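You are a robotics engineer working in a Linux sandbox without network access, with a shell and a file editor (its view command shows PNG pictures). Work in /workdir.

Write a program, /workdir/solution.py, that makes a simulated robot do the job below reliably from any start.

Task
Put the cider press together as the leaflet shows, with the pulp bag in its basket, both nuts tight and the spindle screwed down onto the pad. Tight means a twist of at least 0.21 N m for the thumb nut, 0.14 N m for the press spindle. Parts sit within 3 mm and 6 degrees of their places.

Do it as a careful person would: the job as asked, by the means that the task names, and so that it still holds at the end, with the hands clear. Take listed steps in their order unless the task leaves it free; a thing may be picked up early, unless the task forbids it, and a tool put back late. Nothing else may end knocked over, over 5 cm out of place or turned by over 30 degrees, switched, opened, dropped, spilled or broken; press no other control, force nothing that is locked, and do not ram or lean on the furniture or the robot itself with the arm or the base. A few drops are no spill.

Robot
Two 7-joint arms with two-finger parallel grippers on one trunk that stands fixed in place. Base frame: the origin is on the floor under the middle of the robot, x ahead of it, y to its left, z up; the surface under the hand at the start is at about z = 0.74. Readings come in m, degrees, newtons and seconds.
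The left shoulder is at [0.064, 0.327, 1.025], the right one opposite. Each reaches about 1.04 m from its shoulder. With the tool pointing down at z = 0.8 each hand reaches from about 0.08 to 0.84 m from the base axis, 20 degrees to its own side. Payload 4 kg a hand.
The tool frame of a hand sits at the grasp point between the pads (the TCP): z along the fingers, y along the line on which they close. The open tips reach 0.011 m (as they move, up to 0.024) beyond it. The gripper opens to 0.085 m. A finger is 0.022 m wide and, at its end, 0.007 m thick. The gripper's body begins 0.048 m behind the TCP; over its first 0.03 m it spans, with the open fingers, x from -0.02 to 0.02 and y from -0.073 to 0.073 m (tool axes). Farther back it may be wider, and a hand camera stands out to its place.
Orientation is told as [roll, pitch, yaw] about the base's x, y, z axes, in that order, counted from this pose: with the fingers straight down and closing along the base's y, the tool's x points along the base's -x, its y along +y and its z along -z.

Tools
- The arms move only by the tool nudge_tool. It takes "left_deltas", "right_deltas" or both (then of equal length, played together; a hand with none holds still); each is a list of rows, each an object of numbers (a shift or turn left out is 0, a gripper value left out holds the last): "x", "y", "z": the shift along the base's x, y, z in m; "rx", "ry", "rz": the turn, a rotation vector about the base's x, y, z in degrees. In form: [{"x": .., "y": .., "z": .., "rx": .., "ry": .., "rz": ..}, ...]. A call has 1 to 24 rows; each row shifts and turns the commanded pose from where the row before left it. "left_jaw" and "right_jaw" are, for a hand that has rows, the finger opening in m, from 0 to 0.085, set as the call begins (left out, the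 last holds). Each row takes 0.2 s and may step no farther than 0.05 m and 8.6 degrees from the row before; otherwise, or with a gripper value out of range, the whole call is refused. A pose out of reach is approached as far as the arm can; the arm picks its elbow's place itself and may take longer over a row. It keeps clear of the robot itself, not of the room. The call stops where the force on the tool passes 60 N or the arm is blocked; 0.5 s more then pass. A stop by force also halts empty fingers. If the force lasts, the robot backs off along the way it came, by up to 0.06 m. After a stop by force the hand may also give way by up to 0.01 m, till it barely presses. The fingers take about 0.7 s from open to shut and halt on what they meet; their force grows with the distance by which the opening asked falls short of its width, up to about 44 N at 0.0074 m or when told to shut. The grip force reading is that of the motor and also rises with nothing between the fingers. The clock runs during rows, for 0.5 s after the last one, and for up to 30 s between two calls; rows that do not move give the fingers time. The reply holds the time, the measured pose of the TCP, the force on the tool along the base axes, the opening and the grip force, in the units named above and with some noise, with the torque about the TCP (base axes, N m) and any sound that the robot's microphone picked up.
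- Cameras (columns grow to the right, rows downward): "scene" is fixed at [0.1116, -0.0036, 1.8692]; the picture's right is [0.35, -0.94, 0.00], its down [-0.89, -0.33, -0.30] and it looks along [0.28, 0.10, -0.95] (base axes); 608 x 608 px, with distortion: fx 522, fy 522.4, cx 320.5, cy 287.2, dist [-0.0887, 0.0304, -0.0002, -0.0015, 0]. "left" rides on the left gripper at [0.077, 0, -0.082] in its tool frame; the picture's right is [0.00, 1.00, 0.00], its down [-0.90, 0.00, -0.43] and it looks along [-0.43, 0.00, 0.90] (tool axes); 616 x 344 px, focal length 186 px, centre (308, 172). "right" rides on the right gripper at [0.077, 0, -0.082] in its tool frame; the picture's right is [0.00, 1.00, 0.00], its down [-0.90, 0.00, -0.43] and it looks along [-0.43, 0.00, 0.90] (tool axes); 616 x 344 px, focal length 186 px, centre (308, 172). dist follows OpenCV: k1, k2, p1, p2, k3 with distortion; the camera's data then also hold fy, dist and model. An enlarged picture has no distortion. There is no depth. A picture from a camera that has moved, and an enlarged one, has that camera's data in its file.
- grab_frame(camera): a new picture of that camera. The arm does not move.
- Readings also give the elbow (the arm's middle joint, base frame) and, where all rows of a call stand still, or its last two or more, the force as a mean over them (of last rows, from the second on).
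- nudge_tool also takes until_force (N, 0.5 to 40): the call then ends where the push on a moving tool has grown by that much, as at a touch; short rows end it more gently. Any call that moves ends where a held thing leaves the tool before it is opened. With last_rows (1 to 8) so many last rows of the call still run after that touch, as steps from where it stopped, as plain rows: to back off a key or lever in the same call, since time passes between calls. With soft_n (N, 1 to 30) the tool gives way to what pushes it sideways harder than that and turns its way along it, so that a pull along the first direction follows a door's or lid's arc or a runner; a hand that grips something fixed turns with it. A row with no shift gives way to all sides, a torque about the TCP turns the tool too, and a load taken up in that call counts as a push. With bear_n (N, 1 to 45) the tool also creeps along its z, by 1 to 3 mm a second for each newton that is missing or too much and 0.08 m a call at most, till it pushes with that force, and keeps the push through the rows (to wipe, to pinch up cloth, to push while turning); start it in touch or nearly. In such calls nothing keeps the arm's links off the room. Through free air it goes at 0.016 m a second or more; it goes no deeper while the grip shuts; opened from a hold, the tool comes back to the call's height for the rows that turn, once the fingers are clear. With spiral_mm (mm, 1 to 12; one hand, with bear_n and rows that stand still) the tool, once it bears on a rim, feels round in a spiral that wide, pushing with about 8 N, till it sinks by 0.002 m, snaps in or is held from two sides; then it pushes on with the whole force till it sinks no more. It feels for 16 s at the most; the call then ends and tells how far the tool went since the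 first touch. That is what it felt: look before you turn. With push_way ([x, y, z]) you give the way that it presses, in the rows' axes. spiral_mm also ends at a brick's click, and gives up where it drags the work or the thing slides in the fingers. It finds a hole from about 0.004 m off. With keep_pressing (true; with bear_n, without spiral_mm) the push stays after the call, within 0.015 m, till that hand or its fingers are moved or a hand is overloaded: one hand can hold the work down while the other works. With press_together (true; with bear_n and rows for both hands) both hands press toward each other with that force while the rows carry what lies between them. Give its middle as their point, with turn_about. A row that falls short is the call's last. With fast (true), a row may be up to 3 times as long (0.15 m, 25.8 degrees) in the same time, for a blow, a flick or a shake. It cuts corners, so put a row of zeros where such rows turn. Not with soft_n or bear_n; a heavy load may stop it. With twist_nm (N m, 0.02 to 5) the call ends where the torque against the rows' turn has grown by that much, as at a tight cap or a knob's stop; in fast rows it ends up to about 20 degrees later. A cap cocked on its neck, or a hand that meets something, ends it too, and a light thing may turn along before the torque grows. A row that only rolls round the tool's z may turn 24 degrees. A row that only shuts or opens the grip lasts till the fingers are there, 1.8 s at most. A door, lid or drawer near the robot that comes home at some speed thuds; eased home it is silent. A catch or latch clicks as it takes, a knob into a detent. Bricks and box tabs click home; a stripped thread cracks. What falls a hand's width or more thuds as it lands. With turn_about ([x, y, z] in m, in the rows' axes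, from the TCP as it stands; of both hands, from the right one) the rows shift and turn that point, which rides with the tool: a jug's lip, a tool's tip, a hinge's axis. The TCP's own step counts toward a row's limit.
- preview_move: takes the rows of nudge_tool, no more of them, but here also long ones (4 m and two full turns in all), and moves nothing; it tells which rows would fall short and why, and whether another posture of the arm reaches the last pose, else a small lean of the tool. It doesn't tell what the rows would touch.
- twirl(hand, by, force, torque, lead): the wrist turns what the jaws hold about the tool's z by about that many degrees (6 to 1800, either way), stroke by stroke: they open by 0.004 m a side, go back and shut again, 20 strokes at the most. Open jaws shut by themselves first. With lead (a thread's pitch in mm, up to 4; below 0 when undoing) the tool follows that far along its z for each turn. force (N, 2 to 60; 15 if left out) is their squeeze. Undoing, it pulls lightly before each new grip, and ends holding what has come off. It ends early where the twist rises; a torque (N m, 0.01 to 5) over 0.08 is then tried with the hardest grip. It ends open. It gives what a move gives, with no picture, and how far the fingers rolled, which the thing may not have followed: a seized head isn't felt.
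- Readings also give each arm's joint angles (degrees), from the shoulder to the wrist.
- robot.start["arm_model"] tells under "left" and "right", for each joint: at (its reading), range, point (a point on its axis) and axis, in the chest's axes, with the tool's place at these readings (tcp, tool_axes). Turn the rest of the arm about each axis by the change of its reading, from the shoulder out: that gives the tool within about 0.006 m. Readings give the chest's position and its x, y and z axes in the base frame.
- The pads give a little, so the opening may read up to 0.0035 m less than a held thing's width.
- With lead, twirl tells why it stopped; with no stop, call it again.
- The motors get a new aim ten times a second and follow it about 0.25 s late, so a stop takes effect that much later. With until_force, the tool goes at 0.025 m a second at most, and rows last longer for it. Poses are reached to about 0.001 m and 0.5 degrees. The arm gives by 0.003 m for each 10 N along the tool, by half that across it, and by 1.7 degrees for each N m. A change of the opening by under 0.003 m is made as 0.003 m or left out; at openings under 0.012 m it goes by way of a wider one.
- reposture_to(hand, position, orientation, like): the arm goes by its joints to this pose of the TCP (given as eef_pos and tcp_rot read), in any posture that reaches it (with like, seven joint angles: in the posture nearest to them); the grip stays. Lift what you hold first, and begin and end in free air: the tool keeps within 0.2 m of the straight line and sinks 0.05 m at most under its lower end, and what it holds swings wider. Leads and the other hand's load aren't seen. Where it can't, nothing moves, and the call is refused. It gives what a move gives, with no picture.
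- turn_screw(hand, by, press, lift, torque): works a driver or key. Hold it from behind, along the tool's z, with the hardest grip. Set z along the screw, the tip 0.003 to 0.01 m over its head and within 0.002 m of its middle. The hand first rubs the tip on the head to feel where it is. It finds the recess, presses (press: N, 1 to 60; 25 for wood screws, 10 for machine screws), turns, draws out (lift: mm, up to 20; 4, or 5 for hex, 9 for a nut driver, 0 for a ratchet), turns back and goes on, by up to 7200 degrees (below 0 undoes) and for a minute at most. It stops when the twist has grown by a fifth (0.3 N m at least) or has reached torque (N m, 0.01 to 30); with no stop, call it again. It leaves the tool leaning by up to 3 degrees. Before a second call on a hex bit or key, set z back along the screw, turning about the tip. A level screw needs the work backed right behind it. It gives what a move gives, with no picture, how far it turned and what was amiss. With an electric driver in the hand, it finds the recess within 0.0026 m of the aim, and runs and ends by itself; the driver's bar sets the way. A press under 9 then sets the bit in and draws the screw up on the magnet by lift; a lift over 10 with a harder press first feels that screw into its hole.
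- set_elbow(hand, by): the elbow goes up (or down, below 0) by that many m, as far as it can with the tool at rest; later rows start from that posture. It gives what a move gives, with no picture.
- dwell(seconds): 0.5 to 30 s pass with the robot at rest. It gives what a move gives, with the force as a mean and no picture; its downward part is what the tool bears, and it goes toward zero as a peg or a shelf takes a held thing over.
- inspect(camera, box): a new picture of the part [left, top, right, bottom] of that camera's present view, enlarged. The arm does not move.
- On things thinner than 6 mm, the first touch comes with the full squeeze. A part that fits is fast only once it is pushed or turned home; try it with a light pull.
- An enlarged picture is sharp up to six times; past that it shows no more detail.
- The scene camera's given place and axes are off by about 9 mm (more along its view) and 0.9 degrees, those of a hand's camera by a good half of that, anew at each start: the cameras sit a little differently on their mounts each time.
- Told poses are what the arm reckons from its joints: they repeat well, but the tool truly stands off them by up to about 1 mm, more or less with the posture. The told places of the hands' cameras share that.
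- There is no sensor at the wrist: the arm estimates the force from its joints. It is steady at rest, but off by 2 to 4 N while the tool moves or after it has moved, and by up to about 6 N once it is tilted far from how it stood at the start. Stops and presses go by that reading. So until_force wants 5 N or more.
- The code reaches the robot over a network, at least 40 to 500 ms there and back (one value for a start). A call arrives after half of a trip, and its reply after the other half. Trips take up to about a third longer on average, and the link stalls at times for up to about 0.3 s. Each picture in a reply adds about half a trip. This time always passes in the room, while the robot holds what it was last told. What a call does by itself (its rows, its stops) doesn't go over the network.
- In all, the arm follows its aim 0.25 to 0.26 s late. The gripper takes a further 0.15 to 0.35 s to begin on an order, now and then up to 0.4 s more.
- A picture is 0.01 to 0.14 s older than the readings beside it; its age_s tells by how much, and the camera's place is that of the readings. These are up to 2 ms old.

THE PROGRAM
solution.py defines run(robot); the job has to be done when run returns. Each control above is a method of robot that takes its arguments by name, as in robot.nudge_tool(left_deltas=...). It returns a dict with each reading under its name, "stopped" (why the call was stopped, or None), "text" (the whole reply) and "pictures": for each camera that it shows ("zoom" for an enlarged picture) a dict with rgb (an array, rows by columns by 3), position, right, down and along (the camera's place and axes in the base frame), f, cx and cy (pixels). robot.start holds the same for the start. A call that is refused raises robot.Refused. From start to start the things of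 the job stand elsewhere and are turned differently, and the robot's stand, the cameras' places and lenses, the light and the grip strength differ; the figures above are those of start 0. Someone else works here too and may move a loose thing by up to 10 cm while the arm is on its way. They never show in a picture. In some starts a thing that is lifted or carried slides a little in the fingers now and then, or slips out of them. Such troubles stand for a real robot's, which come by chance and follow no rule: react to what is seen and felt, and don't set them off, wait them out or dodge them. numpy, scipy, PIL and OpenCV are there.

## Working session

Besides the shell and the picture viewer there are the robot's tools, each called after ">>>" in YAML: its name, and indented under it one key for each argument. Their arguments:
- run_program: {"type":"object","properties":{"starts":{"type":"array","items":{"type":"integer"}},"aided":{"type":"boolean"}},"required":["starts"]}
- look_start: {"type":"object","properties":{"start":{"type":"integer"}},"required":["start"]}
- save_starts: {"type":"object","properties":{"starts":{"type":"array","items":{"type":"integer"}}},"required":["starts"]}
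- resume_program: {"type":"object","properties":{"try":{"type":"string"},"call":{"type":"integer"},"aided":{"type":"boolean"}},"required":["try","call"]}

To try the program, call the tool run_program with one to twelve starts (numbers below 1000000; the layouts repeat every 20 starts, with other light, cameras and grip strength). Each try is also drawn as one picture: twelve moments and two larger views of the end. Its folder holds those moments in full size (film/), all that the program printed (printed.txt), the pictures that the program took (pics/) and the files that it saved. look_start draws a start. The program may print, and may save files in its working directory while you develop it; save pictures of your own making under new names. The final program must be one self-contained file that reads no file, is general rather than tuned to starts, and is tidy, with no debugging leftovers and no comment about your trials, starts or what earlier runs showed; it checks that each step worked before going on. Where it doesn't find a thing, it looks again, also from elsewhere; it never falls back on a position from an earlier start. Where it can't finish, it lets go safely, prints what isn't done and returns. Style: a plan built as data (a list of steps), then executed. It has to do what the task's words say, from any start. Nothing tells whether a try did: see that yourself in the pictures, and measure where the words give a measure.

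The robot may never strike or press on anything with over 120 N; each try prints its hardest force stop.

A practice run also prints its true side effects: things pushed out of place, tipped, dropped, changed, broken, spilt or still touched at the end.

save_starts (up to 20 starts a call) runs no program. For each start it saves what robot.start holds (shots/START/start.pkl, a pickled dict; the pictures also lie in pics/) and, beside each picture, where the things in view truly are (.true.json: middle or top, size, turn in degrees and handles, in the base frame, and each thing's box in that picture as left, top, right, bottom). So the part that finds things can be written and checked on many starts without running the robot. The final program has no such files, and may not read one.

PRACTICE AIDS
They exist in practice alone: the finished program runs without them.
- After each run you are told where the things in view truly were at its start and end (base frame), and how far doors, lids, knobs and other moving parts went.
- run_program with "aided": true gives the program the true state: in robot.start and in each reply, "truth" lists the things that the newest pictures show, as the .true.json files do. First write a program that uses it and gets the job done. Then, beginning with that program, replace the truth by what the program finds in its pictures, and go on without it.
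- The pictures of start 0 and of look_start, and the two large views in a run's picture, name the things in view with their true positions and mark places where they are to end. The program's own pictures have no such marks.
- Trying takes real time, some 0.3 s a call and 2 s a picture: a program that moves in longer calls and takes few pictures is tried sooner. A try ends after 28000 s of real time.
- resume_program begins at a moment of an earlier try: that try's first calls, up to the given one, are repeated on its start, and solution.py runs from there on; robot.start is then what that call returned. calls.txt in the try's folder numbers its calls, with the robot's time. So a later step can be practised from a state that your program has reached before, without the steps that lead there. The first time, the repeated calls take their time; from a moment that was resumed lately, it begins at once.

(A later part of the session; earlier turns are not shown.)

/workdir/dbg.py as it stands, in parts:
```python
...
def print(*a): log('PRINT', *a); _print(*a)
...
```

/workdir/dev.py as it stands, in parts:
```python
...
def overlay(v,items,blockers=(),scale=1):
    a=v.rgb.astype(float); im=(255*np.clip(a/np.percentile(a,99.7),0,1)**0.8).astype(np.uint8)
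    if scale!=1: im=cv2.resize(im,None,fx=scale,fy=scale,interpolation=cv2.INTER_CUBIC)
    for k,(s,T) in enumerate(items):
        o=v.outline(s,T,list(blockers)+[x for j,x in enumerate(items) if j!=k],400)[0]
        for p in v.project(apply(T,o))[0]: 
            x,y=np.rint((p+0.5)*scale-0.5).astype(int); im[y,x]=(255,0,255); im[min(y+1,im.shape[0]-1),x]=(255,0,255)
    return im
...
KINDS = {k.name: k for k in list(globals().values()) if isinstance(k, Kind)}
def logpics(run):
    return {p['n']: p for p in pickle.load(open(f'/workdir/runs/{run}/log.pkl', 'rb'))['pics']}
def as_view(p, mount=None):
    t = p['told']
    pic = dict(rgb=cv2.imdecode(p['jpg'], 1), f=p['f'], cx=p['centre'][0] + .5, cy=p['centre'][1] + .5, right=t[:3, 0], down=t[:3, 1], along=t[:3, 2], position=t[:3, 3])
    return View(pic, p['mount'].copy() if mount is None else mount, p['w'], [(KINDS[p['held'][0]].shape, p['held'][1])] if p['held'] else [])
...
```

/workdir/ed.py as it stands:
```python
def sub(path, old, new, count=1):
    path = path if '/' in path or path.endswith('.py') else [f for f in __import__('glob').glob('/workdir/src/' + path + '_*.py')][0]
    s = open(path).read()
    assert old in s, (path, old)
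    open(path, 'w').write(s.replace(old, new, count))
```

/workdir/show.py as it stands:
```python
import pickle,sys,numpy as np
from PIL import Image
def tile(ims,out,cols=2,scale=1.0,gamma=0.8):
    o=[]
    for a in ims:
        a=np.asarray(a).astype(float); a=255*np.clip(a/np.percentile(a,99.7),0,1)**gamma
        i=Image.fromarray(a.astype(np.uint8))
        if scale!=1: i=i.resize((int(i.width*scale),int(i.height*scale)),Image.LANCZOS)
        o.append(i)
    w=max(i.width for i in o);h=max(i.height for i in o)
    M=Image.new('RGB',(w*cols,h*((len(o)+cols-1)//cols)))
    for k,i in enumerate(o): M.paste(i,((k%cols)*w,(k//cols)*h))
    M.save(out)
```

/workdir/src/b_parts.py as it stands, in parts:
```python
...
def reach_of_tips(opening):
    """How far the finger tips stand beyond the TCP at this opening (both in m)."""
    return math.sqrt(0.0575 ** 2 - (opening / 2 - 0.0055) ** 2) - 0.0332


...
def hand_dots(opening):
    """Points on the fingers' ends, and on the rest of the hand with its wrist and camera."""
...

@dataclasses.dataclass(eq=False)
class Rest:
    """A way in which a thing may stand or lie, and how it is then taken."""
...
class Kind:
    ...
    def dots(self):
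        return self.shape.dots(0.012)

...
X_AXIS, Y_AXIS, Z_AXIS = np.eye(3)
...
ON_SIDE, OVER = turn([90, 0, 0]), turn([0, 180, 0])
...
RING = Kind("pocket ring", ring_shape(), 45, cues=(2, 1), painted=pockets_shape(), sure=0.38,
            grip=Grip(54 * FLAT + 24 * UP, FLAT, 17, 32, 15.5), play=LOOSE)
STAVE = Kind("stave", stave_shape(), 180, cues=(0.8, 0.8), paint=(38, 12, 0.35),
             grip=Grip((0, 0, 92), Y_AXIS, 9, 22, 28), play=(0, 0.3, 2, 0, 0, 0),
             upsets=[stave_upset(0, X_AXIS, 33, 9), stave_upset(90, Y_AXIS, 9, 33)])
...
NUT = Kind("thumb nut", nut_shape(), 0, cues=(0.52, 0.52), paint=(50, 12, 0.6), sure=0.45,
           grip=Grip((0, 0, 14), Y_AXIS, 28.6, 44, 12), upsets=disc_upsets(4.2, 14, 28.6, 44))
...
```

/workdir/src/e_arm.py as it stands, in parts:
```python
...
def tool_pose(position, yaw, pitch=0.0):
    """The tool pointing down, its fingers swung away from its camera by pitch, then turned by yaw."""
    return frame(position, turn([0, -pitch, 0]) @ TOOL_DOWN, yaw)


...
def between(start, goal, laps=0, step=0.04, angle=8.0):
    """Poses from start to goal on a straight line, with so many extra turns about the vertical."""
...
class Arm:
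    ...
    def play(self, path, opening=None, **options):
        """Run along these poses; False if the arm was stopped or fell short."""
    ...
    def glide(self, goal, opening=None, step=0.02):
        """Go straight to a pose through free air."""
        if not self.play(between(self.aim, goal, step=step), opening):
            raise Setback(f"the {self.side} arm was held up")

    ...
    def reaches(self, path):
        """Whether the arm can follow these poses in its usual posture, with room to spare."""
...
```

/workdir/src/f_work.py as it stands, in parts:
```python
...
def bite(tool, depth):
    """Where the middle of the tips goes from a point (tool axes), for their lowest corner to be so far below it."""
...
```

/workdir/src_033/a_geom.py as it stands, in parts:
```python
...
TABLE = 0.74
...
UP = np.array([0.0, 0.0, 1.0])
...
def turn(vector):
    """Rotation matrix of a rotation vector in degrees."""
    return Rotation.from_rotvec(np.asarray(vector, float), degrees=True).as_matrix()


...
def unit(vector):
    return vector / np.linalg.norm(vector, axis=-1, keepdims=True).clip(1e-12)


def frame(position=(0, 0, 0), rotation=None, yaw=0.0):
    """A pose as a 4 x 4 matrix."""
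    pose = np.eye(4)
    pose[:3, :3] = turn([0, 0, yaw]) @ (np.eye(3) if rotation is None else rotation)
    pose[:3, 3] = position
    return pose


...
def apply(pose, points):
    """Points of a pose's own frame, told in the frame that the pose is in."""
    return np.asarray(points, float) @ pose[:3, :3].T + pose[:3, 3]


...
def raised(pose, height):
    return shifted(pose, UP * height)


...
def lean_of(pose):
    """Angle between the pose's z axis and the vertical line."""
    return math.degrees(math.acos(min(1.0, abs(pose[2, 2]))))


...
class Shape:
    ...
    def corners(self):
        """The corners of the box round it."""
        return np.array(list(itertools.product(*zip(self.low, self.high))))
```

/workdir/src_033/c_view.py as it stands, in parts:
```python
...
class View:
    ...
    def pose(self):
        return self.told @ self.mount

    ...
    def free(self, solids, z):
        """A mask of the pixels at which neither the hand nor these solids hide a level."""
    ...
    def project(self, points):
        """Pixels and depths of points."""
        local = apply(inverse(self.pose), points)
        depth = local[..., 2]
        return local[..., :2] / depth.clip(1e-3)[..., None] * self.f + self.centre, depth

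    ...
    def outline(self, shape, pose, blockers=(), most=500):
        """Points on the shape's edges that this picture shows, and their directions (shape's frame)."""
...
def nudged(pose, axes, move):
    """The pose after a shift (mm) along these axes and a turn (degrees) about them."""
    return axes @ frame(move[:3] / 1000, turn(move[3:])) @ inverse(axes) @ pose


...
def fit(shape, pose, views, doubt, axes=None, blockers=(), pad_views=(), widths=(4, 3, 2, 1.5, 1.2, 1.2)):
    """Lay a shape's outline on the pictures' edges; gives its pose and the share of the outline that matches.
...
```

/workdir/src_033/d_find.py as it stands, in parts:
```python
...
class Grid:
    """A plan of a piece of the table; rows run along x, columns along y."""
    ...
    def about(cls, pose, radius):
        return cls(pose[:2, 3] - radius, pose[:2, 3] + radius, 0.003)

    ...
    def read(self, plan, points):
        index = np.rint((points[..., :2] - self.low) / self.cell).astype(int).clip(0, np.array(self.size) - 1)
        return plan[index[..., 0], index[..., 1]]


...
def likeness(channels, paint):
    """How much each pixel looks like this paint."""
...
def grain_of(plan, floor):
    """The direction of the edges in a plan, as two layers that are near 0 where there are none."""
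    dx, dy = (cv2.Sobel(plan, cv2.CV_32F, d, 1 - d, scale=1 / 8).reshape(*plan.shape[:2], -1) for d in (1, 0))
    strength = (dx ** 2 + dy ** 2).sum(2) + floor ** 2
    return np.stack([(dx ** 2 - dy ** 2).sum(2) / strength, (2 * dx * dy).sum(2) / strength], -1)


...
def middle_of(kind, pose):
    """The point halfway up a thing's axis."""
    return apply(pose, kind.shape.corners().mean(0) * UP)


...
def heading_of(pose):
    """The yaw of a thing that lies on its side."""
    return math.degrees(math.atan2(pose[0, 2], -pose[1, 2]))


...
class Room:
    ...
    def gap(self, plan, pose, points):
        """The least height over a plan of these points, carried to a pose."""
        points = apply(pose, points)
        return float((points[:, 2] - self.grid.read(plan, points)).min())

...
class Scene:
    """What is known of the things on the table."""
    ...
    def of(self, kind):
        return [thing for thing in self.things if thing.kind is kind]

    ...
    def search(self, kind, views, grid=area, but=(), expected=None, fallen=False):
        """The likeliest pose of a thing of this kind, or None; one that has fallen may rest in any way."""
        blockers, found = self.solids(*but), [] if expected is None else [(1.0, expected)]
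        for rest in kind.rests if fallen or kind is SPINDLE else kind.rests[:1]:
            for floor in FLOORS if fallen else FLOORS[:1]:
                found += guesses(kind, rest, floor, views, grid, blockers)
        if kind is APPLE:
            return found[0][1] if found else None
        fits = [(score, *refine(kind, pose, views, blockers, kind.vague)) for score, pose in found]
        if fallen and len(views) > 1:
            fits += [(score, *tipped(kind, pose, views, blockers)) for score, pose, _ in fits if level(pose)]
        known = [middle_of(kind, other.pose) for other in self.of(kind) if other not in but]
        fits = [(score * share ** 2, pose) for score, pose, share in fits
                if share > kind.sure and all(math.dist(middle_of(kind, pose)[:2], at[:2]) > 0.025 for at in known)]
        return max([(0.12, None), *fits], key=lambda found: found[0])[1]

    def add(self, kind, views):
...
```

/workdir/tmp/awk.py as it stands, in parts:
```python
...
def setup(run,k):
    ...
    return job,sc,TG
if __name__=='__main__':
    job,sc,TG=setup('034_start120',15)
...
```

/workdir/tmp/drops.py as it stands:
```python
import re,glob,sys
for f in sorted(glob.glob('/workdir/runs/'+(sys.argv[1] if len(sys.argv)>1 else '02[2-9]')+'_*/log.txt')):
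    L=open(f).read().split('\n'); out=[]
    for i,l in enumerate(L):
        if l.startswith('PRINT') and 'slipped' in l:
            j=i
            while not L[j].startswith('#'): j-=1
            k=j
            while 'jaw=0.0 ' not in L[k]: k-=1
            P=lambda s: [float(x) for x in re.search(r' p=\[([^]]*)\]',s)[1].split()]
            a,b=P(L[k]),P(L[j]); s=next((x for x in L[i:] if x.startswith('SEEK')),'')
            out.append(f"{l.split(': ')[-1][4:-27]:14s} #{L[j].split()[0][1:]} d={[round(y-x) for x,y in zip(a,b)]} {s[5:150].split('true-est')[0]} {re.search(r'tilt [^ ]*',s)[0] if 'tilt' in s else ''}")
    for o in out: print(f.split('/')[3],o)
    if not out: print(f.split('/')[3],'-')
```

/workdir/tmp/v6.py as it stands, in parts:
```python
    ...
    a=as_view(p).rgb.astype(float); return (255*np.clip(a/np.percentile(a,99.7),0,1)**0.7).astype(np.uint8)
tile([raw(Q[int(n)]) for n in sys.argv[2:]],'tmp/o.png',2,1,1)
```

```bash
cd /workdir && ./py tmp/drops.py '0[23][0-9]' 2>&1 | grep -v ' -$' | awk '{print}' | ./py -c "
import sys,re
L=sys.stdin.read().strip().split('\n'); print(len(L))
for l in L:
    m=re.search(r'd=\[(.*?)\]',l)
    if not m: continue
    d=[int(x) for x in m[1].split(',')]
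    if abs(d[0])+abs(d[1])>15: print(l[:130])
"; ls -d runs/0[23]*_start* | wc -l
```

```text
88
023_start1 spindle        #518 d=[-158, -238, 194]  
023_start2 pulp bag       #277 d=[27, -186, 94] pulp bag [0.41  0.317 0.74 ] 0 0  tilt 0
023_start5 thumb nut      #407 d=[80, 12, 24] thumb nut [ 0.28  -0.449  0.74 ] 0 0  tilt 0
023_start5 thumb nut      #455 d=[43, 232, 150] thumb nut [ 0.494 -0.206  0.74 ] 0 0  tilt 0
023_start5 spindle        #726 d=[-99, -338, 127]  
023_start5 t the spindle on its thread; tighten the s #726 d=[-99, -338, 127]  
023_start8 spindle        #549 d=[-242, -286, 194]  
024_start12 pulp bag       #299 d=[42, -242, 153] pulp bag [0.454 0.255 0.74 ] 0 0  tilt 0
025_start11 pressing plate #341 d=[37, 145, 30] pressing plate [ 0.345 -0.46   0.74 ] 0 0  tilt 0
026_start23 pulp bag       #295 d=[14, -108, 30] pulp bag [0.336 0.471 0.74 ] 0 0  tilt 0
026_start23 thumb nut      #493 d=[-90, 12, 133] thumb nut [0.59  0.007 0.74 ] 0 0  tilt 180
026_start23 thumb nut      #657 d=[59, 52, 36] thumb nut [ 0.382 -0.057  0.74 ] 0 0  tilt 180
026_start23 thumb nut      #673 d=[-11, 17, 91] thumb nut [ 0.379 -0.055  0.74 ] 0 0  tilt 180
026_start28 stave          #169 d=[-175, -267, 136] stave [0.523 0.24  0.74 ] 83 0  tilt 0
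028_start46 pressure pad   #591 d=[-9, 38, 96] pressure pad [ 0.356 -0.093  0.756] 0 0  tilt 180
028_start51 stave          #275 d=[-103, -329, 117] stave [ 0.411 -0.112  0.78 ] 149 0  tilt 0
029_start48 pressing plate #316 d=[19, 186, 31] pressing plate [ 0.453 -0.273  0.74 ] 0 0  tilt 0
029_start48 thumb nut      #454 d=[-19, 56, 155] thumb nut [0.448 0.358 0.74 ] 0 0  tilt 0
034_start101 cross beam     #375 d=[-13, 95, 96] cross beam [ 0.505 -0.221  0.74 ] 83 0  
034_start114 top hoop       #361 d=[44, 60, 149] top hoop [ 0.298 -0.293  0.74 ] 10 0  
034_start117 top hoop       #270 d=[34, 47, 136] top hoop [ 0.412 -0.247  0.74 ] -1 0  
034_start118 stave          #223 d=[-2, -495, 75] stave [0.62  0.085 0.767] 68 0
83
```

```bash
cd /workdir && cp -r src src_034 && cat > tmp/e1.py <<'E'
from ed import sub
sub('e','''                self.glide(self.aim @ frame(yaw=-10))
                return resisted''','''                clear = self.aim @ frame(yaw=-10)
                self.play(between(self.aim, clear))     # ends early where the bar springs off a finger
                self.glide(clear)
                return resisted''')
sub('f','lead=0.021, slack=0.012, lean=60','lead=0.021, slack=0.006, lean=60')
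sub('f','''((0, (0, -2, 2)), (4, (0, -4, 4)), (5, range(-24, 25, 8))))
        for slide, shift, tilt, roll in itertools.product((0, 3, 6, 9, 12), shifts, tilts, rolls):''','''((0, (0, -2, 2)), (4, (0, -4, 4, -8, 8)), (5, range(-24, 25, 8))))
        for slide, shift, tilt, roll in itertools.product((0, 3, 6, 9, 12, -3), shifts, tilts, rolls):''')
E
./py tmp/e1.py; cat > tmp/awk2.py <<'E'
from tmp.awk import *
job,sc,TG=setup('034_start120',15)
nut=min(sc.of(NUT),key=lambda t:abs(t.pose[1,3]-0.13)); nut.pose=frame([0.527,0.12,TABLE])
room=sc.room(nut); grip=NUT.grip
for arm in job.arms:
  for yaw in range(0,360,15):
    for pitch in range(-44,45,4):
      for off in (0,0.007,-0.007):
        for depth in (0.012,0.007):
            tool=tool_pose(apply(nut.pose,[0,0,0.014])+turn([0,0,yaw])@X_AXIS*off,yaw,pitch)
            tool=tool@frame(bite(tool,depth)-UP*reach_of_tips(grip.width/1000))
            ends,rest=hand_dots(grip.opening/1000)
            a,b=room.gap(room.tight,tool,ends),room.gap(room.near,tool,rest)
            if a>0.0005 and b>0.004 and arm.reaches([raised(tool,0.06),tool]): print(arm.side[0],yaw,pitch,off,depth,round(b,3),end=' | ')
E
./py tmp/awk2.py | cut -c1-3000
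```

```text
l 0 -32 0.007 0.007 0.015 | l 15 -32 0 0.007 0.011 | l 15 -32 0.007 0.007 0.011 | l 15 -28 0.007 0.007 0.007 | l 30 -32 0.007 0.012 0.006 | l 30 -32 0.007 0.007 0.011 | l 180 12 -0.007 0.007 0.015 | l 195 8 -0.007 0.007 0.032 | l 195 12 -0.007 0.012 0.016 | l 195 12 -0.007 0.007 0.015 | r 180 12 -0.007 0.007 0.015 | r 195 8 -0.007 0.007 0.032 | r 195 12 -0.007 0.012 0.016 | r 195 12 -0.007 0.007 0.015 | 
```

```bash
cd /workdir && cat tmp/drop.py; cat tmp/fall3.py | head -40; ./S 034_start116 19 | grep -E 'SEEK|PRINT|CHOOSE|LOCATE|HOLD' | head -30; grep inspec runs/034_start116/log.txt | tail -24 | cut -c1-5 | tr '\n' ' '; ls -d runs/*start51* runs/023*
```

```text
# ---- practice only: let things fall in transit to exercise the recovery
import random
CHANCE = {'thumb nut': 0.7, 'stave': 0.0, 'pulp bag': 0.3, 'pressure pad': 0.4, 'spindle': 0.7, 'pressing plate': 0.4}
_close = Job.close_on
def close_on(job, thing, grasp):
    first = not getattr(thing, 'fell', False) and grasp.place.on not in (None, RACK)
    _close(job, thing, grasp)
    rng = random.Random(str(thing.pose.round(3)))
    if first: thing.fell = True
    if first and rng.random() < CHANCE.get(thing.kind.name, 0.0): STATE['drop'] = rng.uniform(0.05, 0.8)
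Job.close_on = close_on
_play = Arm.play
def play(arm, path, opening=None, **o):
    n = STATE.pop('drop', None)
    if n is None or not arm.held or o or len(path) < 8: return _play(arm, path, opening, **o)
    n = min(int(n * len(path)), len(path) - 5)
    _play(arm, path[:n]); thing, arm.held = arm.held, None
    log('INDUCED', thing.kind.name, n, 'of', len(path), thing.pose[:3, 3].round(3))
    _play(arm, path[n:n + 3], arm.grip.opening / 1000); _play(arm, [arm.aim], 0.0)
    arm.held = thing; arm.note(arm.reply)
Arm.play = play
"""replay every seek/locate of fallen things in a run set and compare with what was logged"""
from dev import *
import re,time
for d in sorted(glob.glob('runs/'+sys.argv[1]))[int(sys.argv[2])::int(sys.argv[3])]:
    try: Q=logpics(d[5:])
    except Exception: continue
    L=open(d+'/log.txt').read().split('\n'); ns=[]; fell=None; out=[]
    for l in L:
        if ' inspec' in l: ns.append(int(l.split()[0][1:]))
        if l.startswith('PRINT') and 'slipped' in l: fell=l.split(': the ')[-1].split(' slipped')[0]; k=0
        if l.startswith(('SEEK','LOCATE')) and fell and fell in l and k<2:
            k+=1; kind=KINDS[fell]; use=[n for n in ns[-2:] if n>=ns[-1]-3]
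            P=[Q[n] for n in use]; V=[as_view(p) for p in P]
            after=[p for n,p in Q.items() if n>use[-1]]
            if not after: continue
            A=[t[1] for t in P[-1]['things']]; i=[i for i,t in enumerate(after[0]['things']) if t[0]==fell and abs(t[1]-A[i]).max()>1e-9]
            if not i: continue
            i=i[0]; sc=Scene(); sc.things=[Thing(KINDS[t[0]],t[1]) for t in P[-1]['things']]; me=sc.things[i]
            if me.pose[2,3]>0.77 and l.startswith('LOCATE'): continue
            pose=sc.search(kind,V,Grid.about(me.pose,0.3),[me],me.pose if l.startswith('LOCATE') else None,True)
            out.append(f"{l.split()[0][0]}{len(V)} {fell.split()[-1]}:"+('None' if pose is None else f"{(1e3*middle_of(kind,pose)).round().astype(int)} r{kind.rests.index(kind.rest_at(pose))} {lean_of(pose):.0f}d"))
    print(d[5:],'; '.join(out),flush=True)
CHOOSE spindle left (0, 0, 48) yaw 119 lean 36 ('stage', ([0.5385, 0.3147, 0.746 ]), 0) 0.1s
LOCATE spindle [ 0.2 0.1 -0.5 0.1 -0.1 -2. ] 0.7s
HOLD 3.2s [-9.5 0.3 8.7 -0.2 0.4 0.7] PRIOR 
CHOOSE spindle left (0, 0, 85) yaw -132 lean 0 final 0.1s
PRINT start the spindle on its thread: the spindle is not where it should be
SEEK spindle [0.61 0.261 0.773] -85 84 
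SEEK spindle [0.61 0.261 0.773] -85 84 
CHOOSE spindle left (0, 0, 48) yaw -179 lean 36 ('stage', ([0.5388, 0.3148, 0.746 ]), 0) 0.3s
PRINT start the spindle on its thread: the spindle is not where it should be
SEEK spindle [0.61 0.264 0.773] -54 84 
CHOOSE spindle left (0, 0, 48) yaw -178 lean 36 ('stage', ([0.5388, 0.3148, 0.746 ]), 0) 0.4s
LOCATE spindle [ 7.2 -0.7 0.8 -0.1 -2.4 -4.5] 1.5s
PRINT start the spindle on its thread: the spindle is not where it should be
SEEK spindle [0.608 0.258 0.773] -81 84 
CHOOSE spindle left (0, 0, 48) yaw 180 lean 0 ('stage', ([0.28 , 0.1923, 0.7456]), 84) 0.7s
PRINT start the spindle on its thread: the spindle is not where it should be
SEEK spindle [0.608 0.258 0.773] -71 84 
CHOOSE spindle left (0, 0, 14) yaw 180 lean 0 ('stage', ([0.28 , 0.1923, 0.7456]), 84) 0.7s
PRINT start the spindle on its thread: the spindle is not where it should be
PRINT Stopped: the spindle is not where it should be. Not done: start the spindle on its thread; tighten the spindle; take the hands away
#555  #556  #557  #569  #573  #575  #577  #579  #581  #583  #585  #587  #591  #593  #595  #597  #610  #612  #614  #616  #620  #622  #624  #626  runs/023_start0
runs/023_start1
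runs/023_start2
runs/023_start3
runs/023_start5
runs/023_start6
runs/023_start7
runs/023_start8
runs/028_start51
```

```bash
cd /workdir && cat > tmp/tum.py <<'E'
from dev import *
import time
def evidence(kind, view, solids, alike):
    paint = np.where(view.free(alike, 0), likeness(view.channels, kind.paint), 0.3)
    new = view.free([], 0)
    for shape, pose in solids:
        pixels = view.project(apply(pose, view.outline(shape, pose, solids, 1500)[0]))[0]
        new[tuple(np.rint(pixels).astype(int).T[::-1])] = 0
    return np.float32(np.dstack([paint, grain_of(view.channels, 0.05) * cv2.erode(new, np.ones((5, 5)))[..., None]]))

def tumbles(kind, views, centre, solids, alike, count=30000):
    rng = np.random.default_rng(0)
    middle = kind.shape.corners().mean(0)
    spots = rng.choice((kind.painted or kind.shape).dots(0.006), 24) - middle
    along = np.diff(kind.shape.ends, axis=1)[:, 0]
    lengths = np.linalg.norm(along, axis=1)
    picks = rng.choice(len(along), 40, p=lengths / lengths.sum())
    marks = kind.shape.ends[picks, 0] + along[picks] * rng.random((40, 1)) - middle
    points = np.concatenate([spots, marks, marks + 0.003 * unit(along[picks])])
    places = np.r_[centre[:2], TABLE + 0.06] + rng.uniform(-1, 1, (count, 3)) * [0.13, 0.13, 0.06]
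    turns = Rotation.random(count, random_state=0)
    maps = [evidence(kind, view, solids, alike) for view in views]
    for blur in (0.012, 0.009, 0.006, 0.004, 0.003, 0.002, 0.0015):
        world = points @ turns.as_matrix().transpose(0, 2, 1) + places[:, None]
        scores = -100.0 * (TABLE - world[..., 2].min(1)).clip(0)
        for view, layers in zip(views, maps):
            pixels = np.float32(view.project(world)[0])
            sigma = blur * view.f / math.dist(centre, view.pose[:3, 3])
            seen = cv2.remap(cv2.GaussianBlur(layers, (0, 0), sigma), pixels[:, :64].copy(), None, cv2.INTER_LINEAR)
            x, y = unit(pixels[:, 64:] - pixels[:, 24:64]).T
            edges = (y * y - x * x).T * seen[:, 24:, 1] - (2 * x * y).T * seen[:, 24:, 2]
            scores += (kind.cues[0] * seen[:, :24, 0].mean(1) + WE * edges.mean(1)) / len(views)
        order = np.argsort(-scores)
        cells = np.c_[np.floor(places / 0.03), np.floor(turns.apply(UP) * 1.5)][order]
        order = order[np.sort(np.unique(cells, axis=0, return_index=True)[1])][:round(blur * 25000)]
        best = [(scores[k], frame(places[k], turns[k].as_matrix()) @ frame(-middle)) for k in order]
        parents = np.repeat(order, 100 if blur>0.005 else 200)
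        places = places[parents] + rng.normal(0, blur * 0.7, (len(parents), 3))
        turns = Rotation.from_rotvec(rng.normal(0, blur * 20, (len(parents), 3))) * turns[parents]
    return best[:12]
WE=2
if __name__=='__main__':
    run,name=sys.argv[1:3]; Q=logpics(run); P=[Q[int(n)] for n in sys.argv[3:]]; V=[as_view(p) for p in P]; kind=KINDS[name]
    T=[(KINDS[t[0]],t[1]) for t in P[-1]['things']]
    me=max([i for i,t in enumerate(T) if t[0] is kind],key=lambda i:T[i][1][2,3]-abs(T[i][1][2,3]-0.78)*0-(0.0) if kind is not STAVE else -min(abs(T[i][1][2,3]-z) for z in (0.78,0.746))*-1)
    centre=middle_of(kind,T[me][1]); print(centre)
    solids=[(k.shape,p) for i,(k,p) in enumerate(T) if i!=me]; alike=[(k.shape,p) for i,(k,p) in enumerate(T) if i!=me and k.paint and abs(k.paint[0]-kind.paint[0])<15]
    t0=time.time(); B=tumbles(kind,V,centre,solids,alike); print(time.time()-t0)
    R=[]
    for s,p in B:
        q,sh=fit(kind.shape,p,V,(3,3,3,5,5,5),frame(middle_of(kind,p)),solids,widths=(6,4,3,3,2,2,1.5,1.2,1.2)); R.append((s*sh**2,q))
        print(round(s,2),round(sh,2),middle_of(kind,q).round(3),round(lean_of(q)),round(heading_of(q)))
    q=max(R,key=lambda r:r[0])[1]
    ims=[overlay(v,[(kind.shape,q)],solids) for v in V[:2]]
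    for v in V[:2]:
        e=evidence(kind,v,solids,alike); ims.append((np.dstack([e[...,0],np.hypot(e[...,1],e[...,2]),np.hypot(e[...,1],e[...,2])])*255).clip(0,255).astype(np.uint8))
    tile(ims,'tmp/o.png',2,1,1)
E
./py tmp/tum.py 034_start118 stave 240 242
```

```text
[0.4044 0.1504 0.826 ]
2.6000375747680664
1.29 0.67 [0.439 0.069 0.802] 76 19
1.21 0.53 [0.436 0.071 0.773] 74 -158
1.2 0.5 [0.434 0.067 0.783] 85 -163
1.2 0.68 [0.439 0.068 0.808] 74 18
1.2 0.61 [0.434 0.068 0.786] 84 -161
1.19 0.49 [0.439 0.07  0.798] 85 20
1.16 0.55 [0.433 0.067 0.781] 88 -161
1.14 0.51 [0.439 0.069 0.782] 86 16
1.1 0.57 [0.439 0.069 0.78 ] 87 15
1.09 0.84 [0.404 0.157 0.828] 11 12
1.08 0.54 [0.438 0.07  0.809] 86 19
1.05 0.83 [0.404 0.157 0.828] 11 9
```

View /workdir/tmp/o.png

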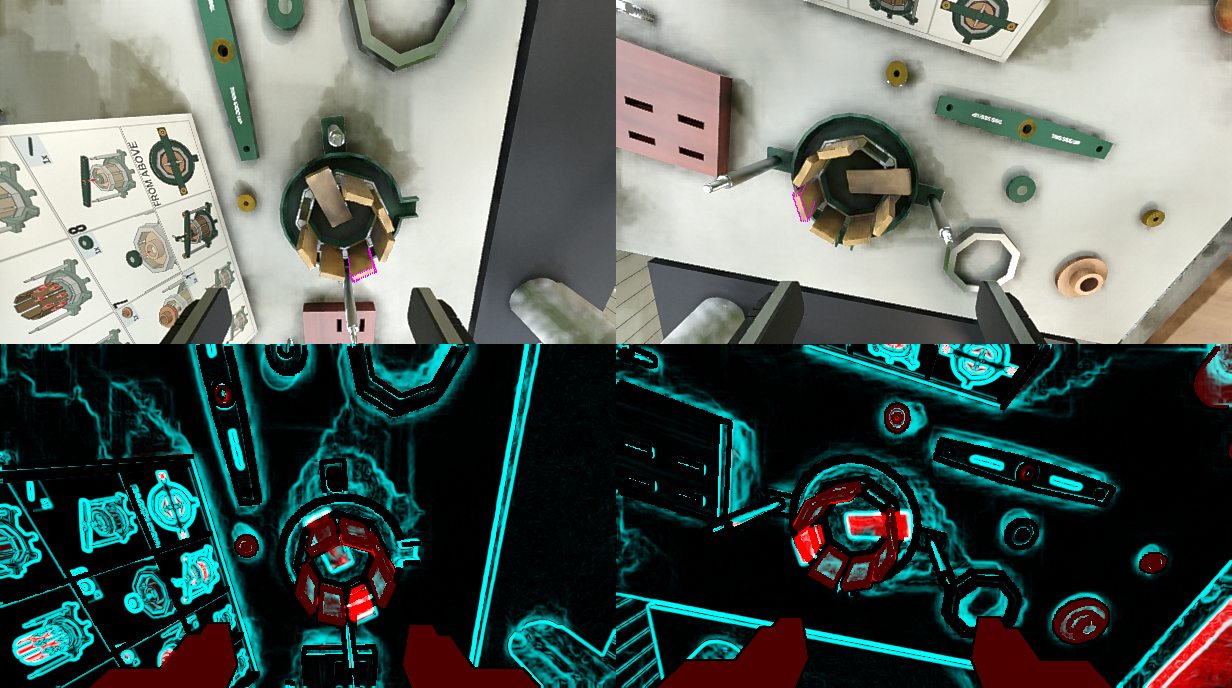

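```bash
cd /workdir && cat > tmp/e2.py <<'E'
from ed import sub
sub('d','''@dataclasses.dataclass(eq=False)
class Thing:''','''def novelties(kind, view, things):
    """Layers of a view with the paint of a kind, and the edges, that these things do not account for."""
    solids = [(t.kind.shape, t.pose) for t in things]
    alike = [(t.kind.shape, t.pose) for t in things if t.kind.paint and abs(t.kind.paint[0] - kind.paint[0]) < 15]
    new = view.free([], 0)
    for shape, pose in solids:
        columns, rows = np.rint(view.project(apply(pose, view.outline(shape, pose, solids, 1500)[0]))[0]).astype(int).T
        new[rows, columns] = 0
    paint = np.where(view.free(alike, 0), likeness(view.channels, kind.paint), 0.3)
    return np.float32(np.dstack([paint, grain_of(view.channels, 0.05) * cv2.erode(new, np.ones((5, 5)))[..., None]]))


def tumbles(kind, views, grid, things):
    """The few poses at any height and turn, near a grid's middle, at which a thing may lean on others; with scores.

    Many poses are drawn by chance; the best of them are drawn anew, ever nearer, on ever sharper pictures.
    """
    chance, middle = np.random.default_rng(0), kind.shape.corners().mean(0)
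    along = np.diff(kind.shape.ends, axis=1)[:, 0]
    lengths = np.linalg.norm(along, axis=1)
    picks = chance.choice(len(along), 40, p=lengths / lengths.sum())
    marks = kind.shape.ends[picks, 0] + along[picks] * chance.random((40, 1))
    points = np.concatenate([marks, marks + 0.003 * unit(along[picks]),
                             chance.choice((kind.painted or kind.shape).dots(0.006), 24)]) - middle
    relief = cv2.erode(grid.relief([(t.kind.shape, t.pose) for t in things]), np.ones((3, 3))).clip(TABLE)
    centre, maps = grid.points(TABLE + 0.07).mean((0, 1)), [novelties(kind, view, things) for view in views]
    places = centre + chance.uniform(-1, 1, (40000, 3)) * [0.15, 0.15, 0.07]
    turns = Rotation.from_quat(chance.normal(size=(len(places), 4)))
    for blur in (0.012, 0.009, 0.006, 0.004, 0.003, 0.002, 0.0015):
        world = points @ turns.as_matrix().transpose(0, 2, 1) + places[:, None]
        heights = world[..., 2] - grid.read(relief, world)
        scores = -2 * (heights < -blur).mean(1) - 10 * (heights.min(1) - 0.01).clip(0)
        for view, layers in zip(views, maps):
            pixels = np.float32(view.project(world)[0])
            layers = cv2.GaussianBlur(layers, (0, 0), blur * view.f / math.dist(centre, view.pose[:3, 3]))
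            seen = np.concatenate([cv2.remap(layers, part, None, cv2.INTER_LINEAR) for part in np.array_split(pixels, 2)])
            x, y = np.moveaxis(unit(pixels[:, 40:80] - pixels[:, :40]), -1, 0)
            edges = (y * y - x * x) * seen[:, :40, 1] - 2 * x * y * seen[:, :40, 2]
            scores += (0.6 * seen[:, 80:, 0].mean(1) + 1.5 * edges.mean(1)) / len(views)
        order = np.argsort(-scores)
        cells = np.floor(np.c_[places / 0.03, 1.5 * turns.apply(UP)])[order]
        order = order[np.sort(np.unique(cells, axis=0, return_index=True)[1])][:round(blur * 25000)]
        best = [(scores[k], frame(places[k], turns[k].as_matrix()) @ frame(-middle)) for k in order[:12]]
        parents = np.repeat(order, 150)
        places = places[parents] + chance.normal(0, 0.7 * blur, (len(parents), 3))
        turns = Rotation.from_rotvec(chance.normal(0, 20 * blur, (len(parents), 3))) * turns[parents]
    return [(score, pose @ frame(2 * middle, OVER) if kind is STAVE and pose[2, 2] < 0 else pose) for score, pose in best]


def leaning(kind, pose, views, blockers):
    """Correct the pose of a thing that leans on others; gives it and the share of its outline that matches."""
    axes = frame(middle_of(kind, pose))
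    return fit(kind.shape, pose, views, (3, 3, 3, 5, 5, 5), axes, blockers, widths=(6, 4, 3, 3, 2, 2, 1.5, 1.2, 1.2))


@dataclasses.dataclass(eq=False)
class Thing:''')
sub('d','''        fits = [(score * share ** 2, pose) for score, pose, share in fits
                if share > kind.sure and all(math.dist(middle_of(kind, pose)[:2], at[:2]) > 0.025 for at in known)]
        return max([(0.12, None), *fits], key=lambda found: found[0])[1]
''','''        fits = [(score, pose, share) for score, pose, share in fits
                if all(math.dist(middle_of(kind, pose)[:2], at[:2]) > 0.025 for at in known)]
        doubtful = all(score * share ** 2 < 0.35 for score, _, share in fits)
        if doubtful and fallen and kind.upsets and len(views) > 1 and grid is not self.area:
            others = [thing for thing in self.things if not thing.held and thing not in but]
            fits += [(score, *leaning(kind, pose, views, blockers)) for score, pose in tumbles(kind, views, grid, others)]
        fits = [(score * share ** 2, pose) for score, pose, share in fits if share > kind.sure]
        return max([(0.12, None), *fits], key=lambda found: found[0])[1]
''')
E
./py tmp/e2.py; cat > tmp/tum.py <<'E'
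from dev import *
import time
run,name=sys.argv[1:3]; Q=logpics(run); P=[Q[int(n)] for n in sys.argv[3:]]; V=[as_view(p) for p in P]; kind=KINDS[name]
sc=Scene(); sc.things=[Thing(KINDS[t[0]],t[1]) for t in P[-1]['things']]
first=[t[1] for t in Q[sorted(Q)[25]]['things']]
mine=[t for t in sc.of(kind)]
if kind is STAVE:
    ring=sc.of(RING)[0].pose; prev=Q[max(n for n in Q if n<int(sys.argv[3]) and Q[n]['held'] is None and n<int(sys.argv[3])-12)]['things']
    me=max([(abs(t.pose-p[1]).max(),i) for i,(t,p) in enumerate(zip(sc.things,prev)) if t.kind is STAVE])[1]; me=sc.things[me]
else: me=mine[0]
print(me.pose[:3,3]); grid=Grid.about(me.pose,0.3); others=[t for t in sc.things if t is not me]; solids=sc.solids(me)
t0=time.time(); B=tumbles(kind,V,grid,others); print(time.time()-t0); R=[]
for s,p in B:
    q,sh=leaning(kind,p,V,solids); R.append((s*sh**2,q))
    print(round(s,2),round(sh,2),middle_of(kind,q).round(3),round(lean_of(q)),round(heading_of(q)))
q=max(R,key=lambda r:r[0])[1]
tile([overlay(v,[(kind.shape,q)],solids) for v in V[:4]],'tmp/o.png',2,1,1)
E
./py tmp/tum.py 034_start118 stave 240 242; ./py tmp/tum.py 034_start116 spindle 610 612 | head -8;  ./py tmp/tum.py 034_start116 spindle 614 616 620 622
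```

```text
[0.4464 0.0507 0.78  ]
3.511683225631714
1.08 0.57 [0.439 0.069 0.802] 78 19
0.99 0.6 [0.44  0.07  0.796] 83 -159
0.95 0.46 [0.443 0.071 0.809] 83 13
0.85 0.78 [0.438 0.068 0.803] 74 18
0.85 0.42 [0.437 0.071 0.811] 89 -159
0.81 0.77 [0.439 0.068 0.804] 74 18
0.76 0.63 [0.441 0.062 0.806] 66 19
0.75 0.49 [0.443 0.065 0.819] 57 -177
0.74 0.64 [0.44  0.064 0.806] 64 18
0.74 0.44 [0.441 0.068 0.812] 62 -179
0.74 0.44 [0.44  0.068 0.811] 63 -178
0.73 0.4 [0.451 0.075 0.8  ] 87 8
[0.6094 0.2563 0.7726]
3.815370559692383
1.06 0.65 [0.565 0.257 0.774] 71 -92
1.06 0.64 [0.565 0.257 0.772] 74 -91
1.04 0.63 [0.566 0.257 0.777] 74 -92
1.03 0.62 [0.566 0.258 0.779] 82 -90
0.96 0.63 [0.565 0.256 0.779] 85 -95
0.96 0.62 [0.565 0.256 0.78 ] 85 -94
[0.6082 0.2583 0.7726]
5.8945276737213135
0.89 0.52 [0.56  0.254 0.768] 70 -100
0.86 0.51 [0.562 0.257 0.77 ] 70 -89
0.84 0.54 [0.567 0.257 0.784] 88 -91
0.84 0.48 [0.562 0.252 0.775] 70 -101
0.8 0.55 [0.567 0.257 0.784] 88 -91
0.8 0.54 [0.565 0.255 0.777] 90 -94
0.8 0.53 [0.565 0.255 0.778] 89 -95
0.78 0.54 [0.567 0.257 0.783] 89 -91
0.74 0.49 [0.568 0.255 0.784] 75 -91
0.73 0.48 [0.568 0.259 0.783] 77 -90
0.68 0.31 [0.536 0.27  0.819] 13 -106
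0.67 0.32 [0.536 0.271 0.819] 13 -103
```

View /workdir/tmp/o.png

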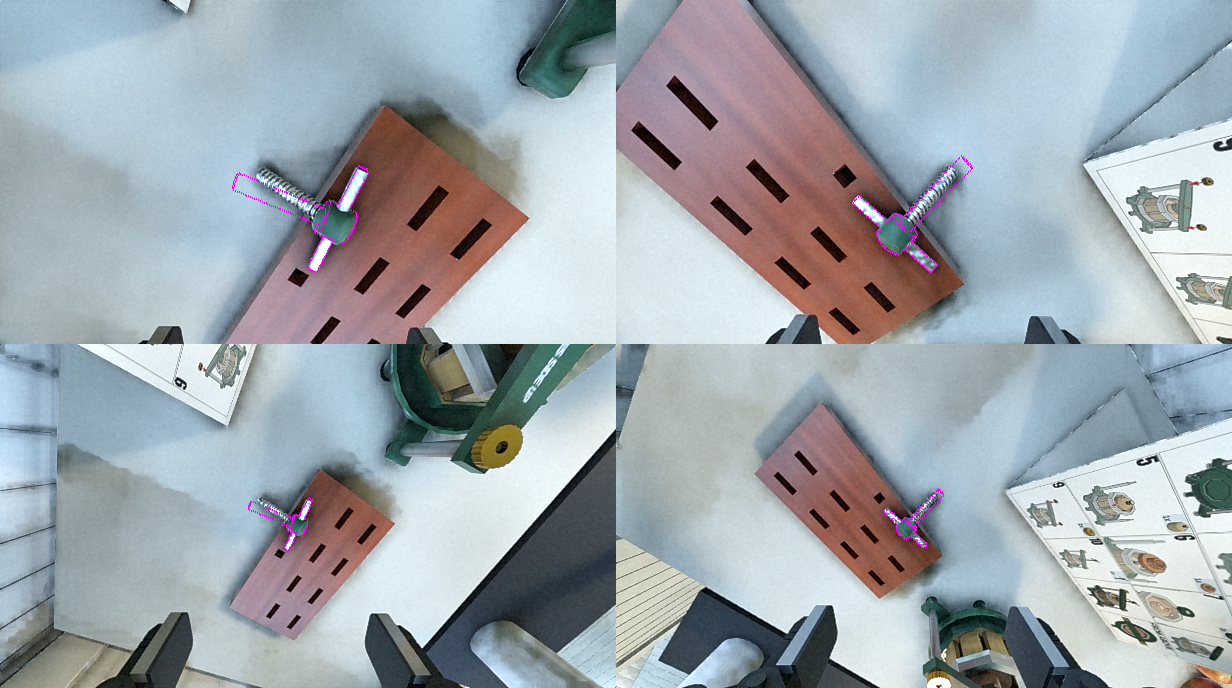

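```bash
cd /workdir && cat > tmp/tum2.py <<'E'
exec(open('tmp/tum.py').read().split('tile(')[0].replace("    print(round(s","    0 and print(round(s"))
rng=np.random.default_rng(0); sh=leaning(kind,q,V,solids)[1]
t0=time.time()
for i in range(60):
    axes=frame(apply(q,rng.choice(kind.dots)))
    p,s=leaning(kind,nudged(q,axes,rng.normal(size=6)*[1,1,4,10,10,5]),V,solids)
    if s>sh: q,sh=p,s; print(i,round(sh,3),middle_of(kind,q).round(3),round(lean_of(q)),round(heading_of(q)))
print(time.time()-t0)
ims=[overlay(v,[(kind.shape,q)],solids) for v in V[:2]]
for v in V[:2]:
    e=novelties(kind,v,others); ims.append((np.dstack([e[...,0],.5+e[...,1]/2,.5+e[...,2]/2])*255).clip(0,255).astype(np.uint8))
tile(ims,'tmp/o.png',2,1,1)
E
./py tmp/tum2.py 034_start118 stave 240 242;./py tmp/tum2.py 034_start116 spindle 610 612;  ./py tmp/tum2.py 034_start116 spindle 614 616
```

```text
[0.4464 0.0507 0.78  ]
3.8870060443878174
47 0.833 [0.438 0.068 0.802] 74 18
50 0.837 [0.438 0.068 0.802] 74 18
2.070997714996338
[0.6094 0.2563 0.7726]
3.5594003200531006
3 0.676 [0.564 0.258 0.77 ] 64 -92
6 0.693 [0.564 0.258 0.773] 62 -91
8 0.7 [0.562 0.256 0.767] 55 -94
19 0.705 [0.562 0.256 0.765] 56 -95
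21 0.706 [0.562 0.256 0.768] 55 -95
24 0.72 [0.561 0.256 0.762] 55 -95
26 0.722 [0.56  0.257 0.762] 51 -94
59 0.724 [0.562 0.256 0.765] 57 -95
2.045942783355713
[0.6082 0.2583 0.7726]
3.559577226638794
5 0.618 [0.565 0.258 0.773] 59 -92
6 0.626 [0.564 0.258 0.772] 57 -91
8 0.678 [0.561 0.256 0.766] 53 -94
14 0.688 [0.561 0.256 0.764] 53 -94
54 0.694 [0.562 0.256 0.767] 55 -95
2.266366720199585
```

View /workdir/tmp/o.png

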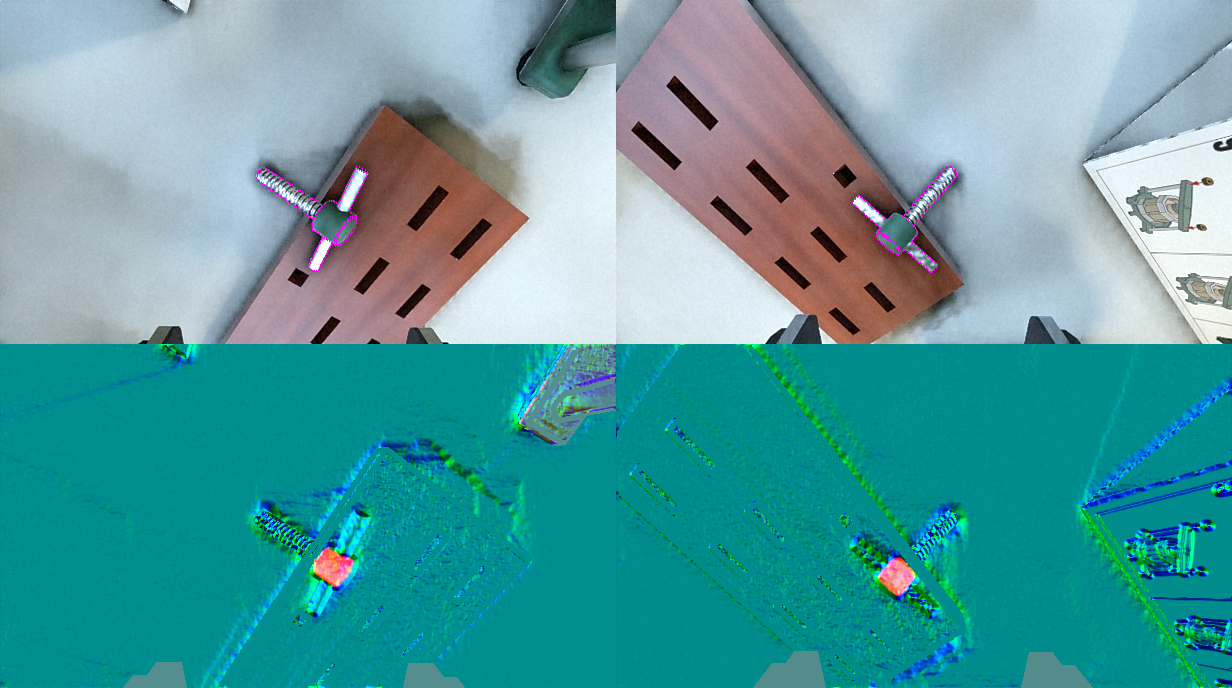

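```bash
cd /workdir && (for i in 0 1 2 3; do ./py tmp/fall3.py '03[0-4]_*' $i 4 > tmp/f_old_$i.txt 2>&1 & done; wait) ; cat > tmp/e3.py <<'E'
from ed import sub
sub('d','''def leaning(kind, pose, views, blockers):
    """Correct the pose of a thing that leans on others; gives it and the share of its outline that matches."""
    axes = frame(middle_of(kind, pose))
    return fit(kind.shape, pose, views, (3, 3, 3, 5, 5, 5), axes, blockers, widths=(6, 4, 3, 3, 2, 2, 1.5, 1.2, 1.2))
''','''def leaning(kind, pose, views, blockers, tries=1):
    """The pose of a thing that may lean on others, fitted from so many starts; its share is marked down for that."""
    chance, start, best = np.random.default_rng(0), pose, (pose, 0.0)
    for _ in range(tries):
        found, share = fit(kind.shape, start, views, (3, 3, 3, 5, 5, 5), frame(middle_of(kind, start)), blockers,
                           widths=(6, 4, 3, 3, 2, 2, 1.5, 1.2, 1.2))
        if share / 1.15 > best[1] and apply(found, kind.dots)[:, 2].min() > TABLE - 0.003:
            best = found, share / 1.15
        start = nudged(best[0], frame(apply(best[0], chance.choice(kind.dots))), chance.normal(0, (1, 1, 4, 10, 10, 5)))
    return best
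''')
sub('d','''        doubtful = all(score * share ** 2 < 0.35 for score, _, share in fits)
        if doubtful and fallen and kind.upsets and len(views) > 1 and grid is not self.area:
            others = [thing for thing in self.things if not thing.held and thing not in but]
            fits += [(score, *leaning(kind, pose, views, blockers)) for score, pose in tumbles(kind, views, grid, others)]
        fits = [(score * share ** 2, pose) for score, pose, share in fits if share > kind.sure]
        return max([(0.12, None), *fits], key=lambda found: found[0])[1]
''','''        if fallen and kind.upsets and len(views) > 1 and grid is not self.area:
            others = [thing for thing in self.things if not thing.held and thing not in but]
            fits += [(score, *leaning(kind, pose, views, blockers)) for score, pose in tumbles(kind, views, grid, others)]
            fits += [(score, *leaning(kind, pose, views, blockers, 70)) for score, pose, _ in sorted(fits, key=merit)[-2:]]
        return max([(0.12, None, 1.0), *(found for found in fits if found[2] > kind.sure)], key=merit)[1]
''')
sub('d','''@dataclasses.dataclass(eq=False)
class Thing:''','''def merit(found):
    """How convincing a score, a pose and the share of its outline that matches are together."""
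    return found[0] * found[2] ** 2


@dataclasses.dataclass(eq=False)
class Thing:''')
E
./py tmp/e3.py; nproc; time (for i in 0 1 2 3; do ./py tmp/fall3.py '03[0-4]_*' $i 4 > tmp/f_new_$i.txt 2>&1 & done; wait); cat tmp/f_old_?.txt | sort > tmp/fo; cat tmp/f_new_?.txt | sort > tmp/fn; grep -c : tmp/fo; diff tmp/fo tmp/fn
```

```text
2
4
25c25
< 034_start118 S2 stave:[438  68 803] r1 74d; S2 stave:[438  68 803] r1 74d
---
> 034_start118 S2 stave:[438  68 802] r1 74d; S2 stave:[438  68 802] r1 74d
real	0m46.125s
user	1m22.482s
sys	0m3.393s
```

```bash
cd /workdir && grep : tmp/fn; cp -r src tmp/src_new; cp src_034/d_find.py src/; (for i in 0 1; do ./py tmp/fall3.py '02[3-9]_*' $i 2 > tmp/f_old_$i.txt 2>&1 & done; wait); cp tmp/src_new/d_find.py src/; rm -r tmp/src_new; time (for i in 0 1; do ./py tmp/fall3.py '02[3-9]_*' $i 2 > tmp/f_new_$i.txt 2>&1 & done; wait); cat tmp/f_old_[01].txt | sort > tmp/fo; cat tmp/f_new_[01].txt | sort > tmp/fn; grep -c : tmp/fo; diff tmp/fo tmp/fn
```

```text
034_start101 S2 beam:[ 505 -221  748] r0 0d; L2 beam:[ 504 -221  748] r0 0d
034_start114 S2 hoop:[ 298 -293  750] r0 0d; L2 hoop:[ 298 -293  750] r0 0d
034_start117 S2 hoop:[ 412 -247  750] r0 0d; L2 hoop:[ 413 -247  750] r0 0d; S2 pad:[ 541 -487  748] r0 0d; L2 pad:[ 541 -488  748] r0 0d; S2 beam:[ 620 -321  748] r0 0d; L2 beam:[ 620 -321  748] r0 0d
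034_start118 S2 stave:[438  68 802] r1 74d; S2 stave:[438  68 802] r1 74d
Still running in the background as job /tmp/bash_jobs.1000/2a3c3146c8ff (pid 16689).
```

```bash
cd /workdir && ls tmp/src_new 2>&1 | head -2; wc -l tmp/f_old_[01].txt tmp/f_new_[01].txt; ps aux | grep fall3 | head -4 | cut -c1-150
```

```text
ls: cannot access 'tmp/src_new': No such file or directory
  27 tmp/f_old_0.txt
  25 tmp/f_old_1.txt
  19 tmp/f_new_0.txt
  20 tmp/f_new_1.txt
  91 total
agent    16733  0.0  0.0   4320  2640 ?        S    00:44   0:00 grep fall3
```

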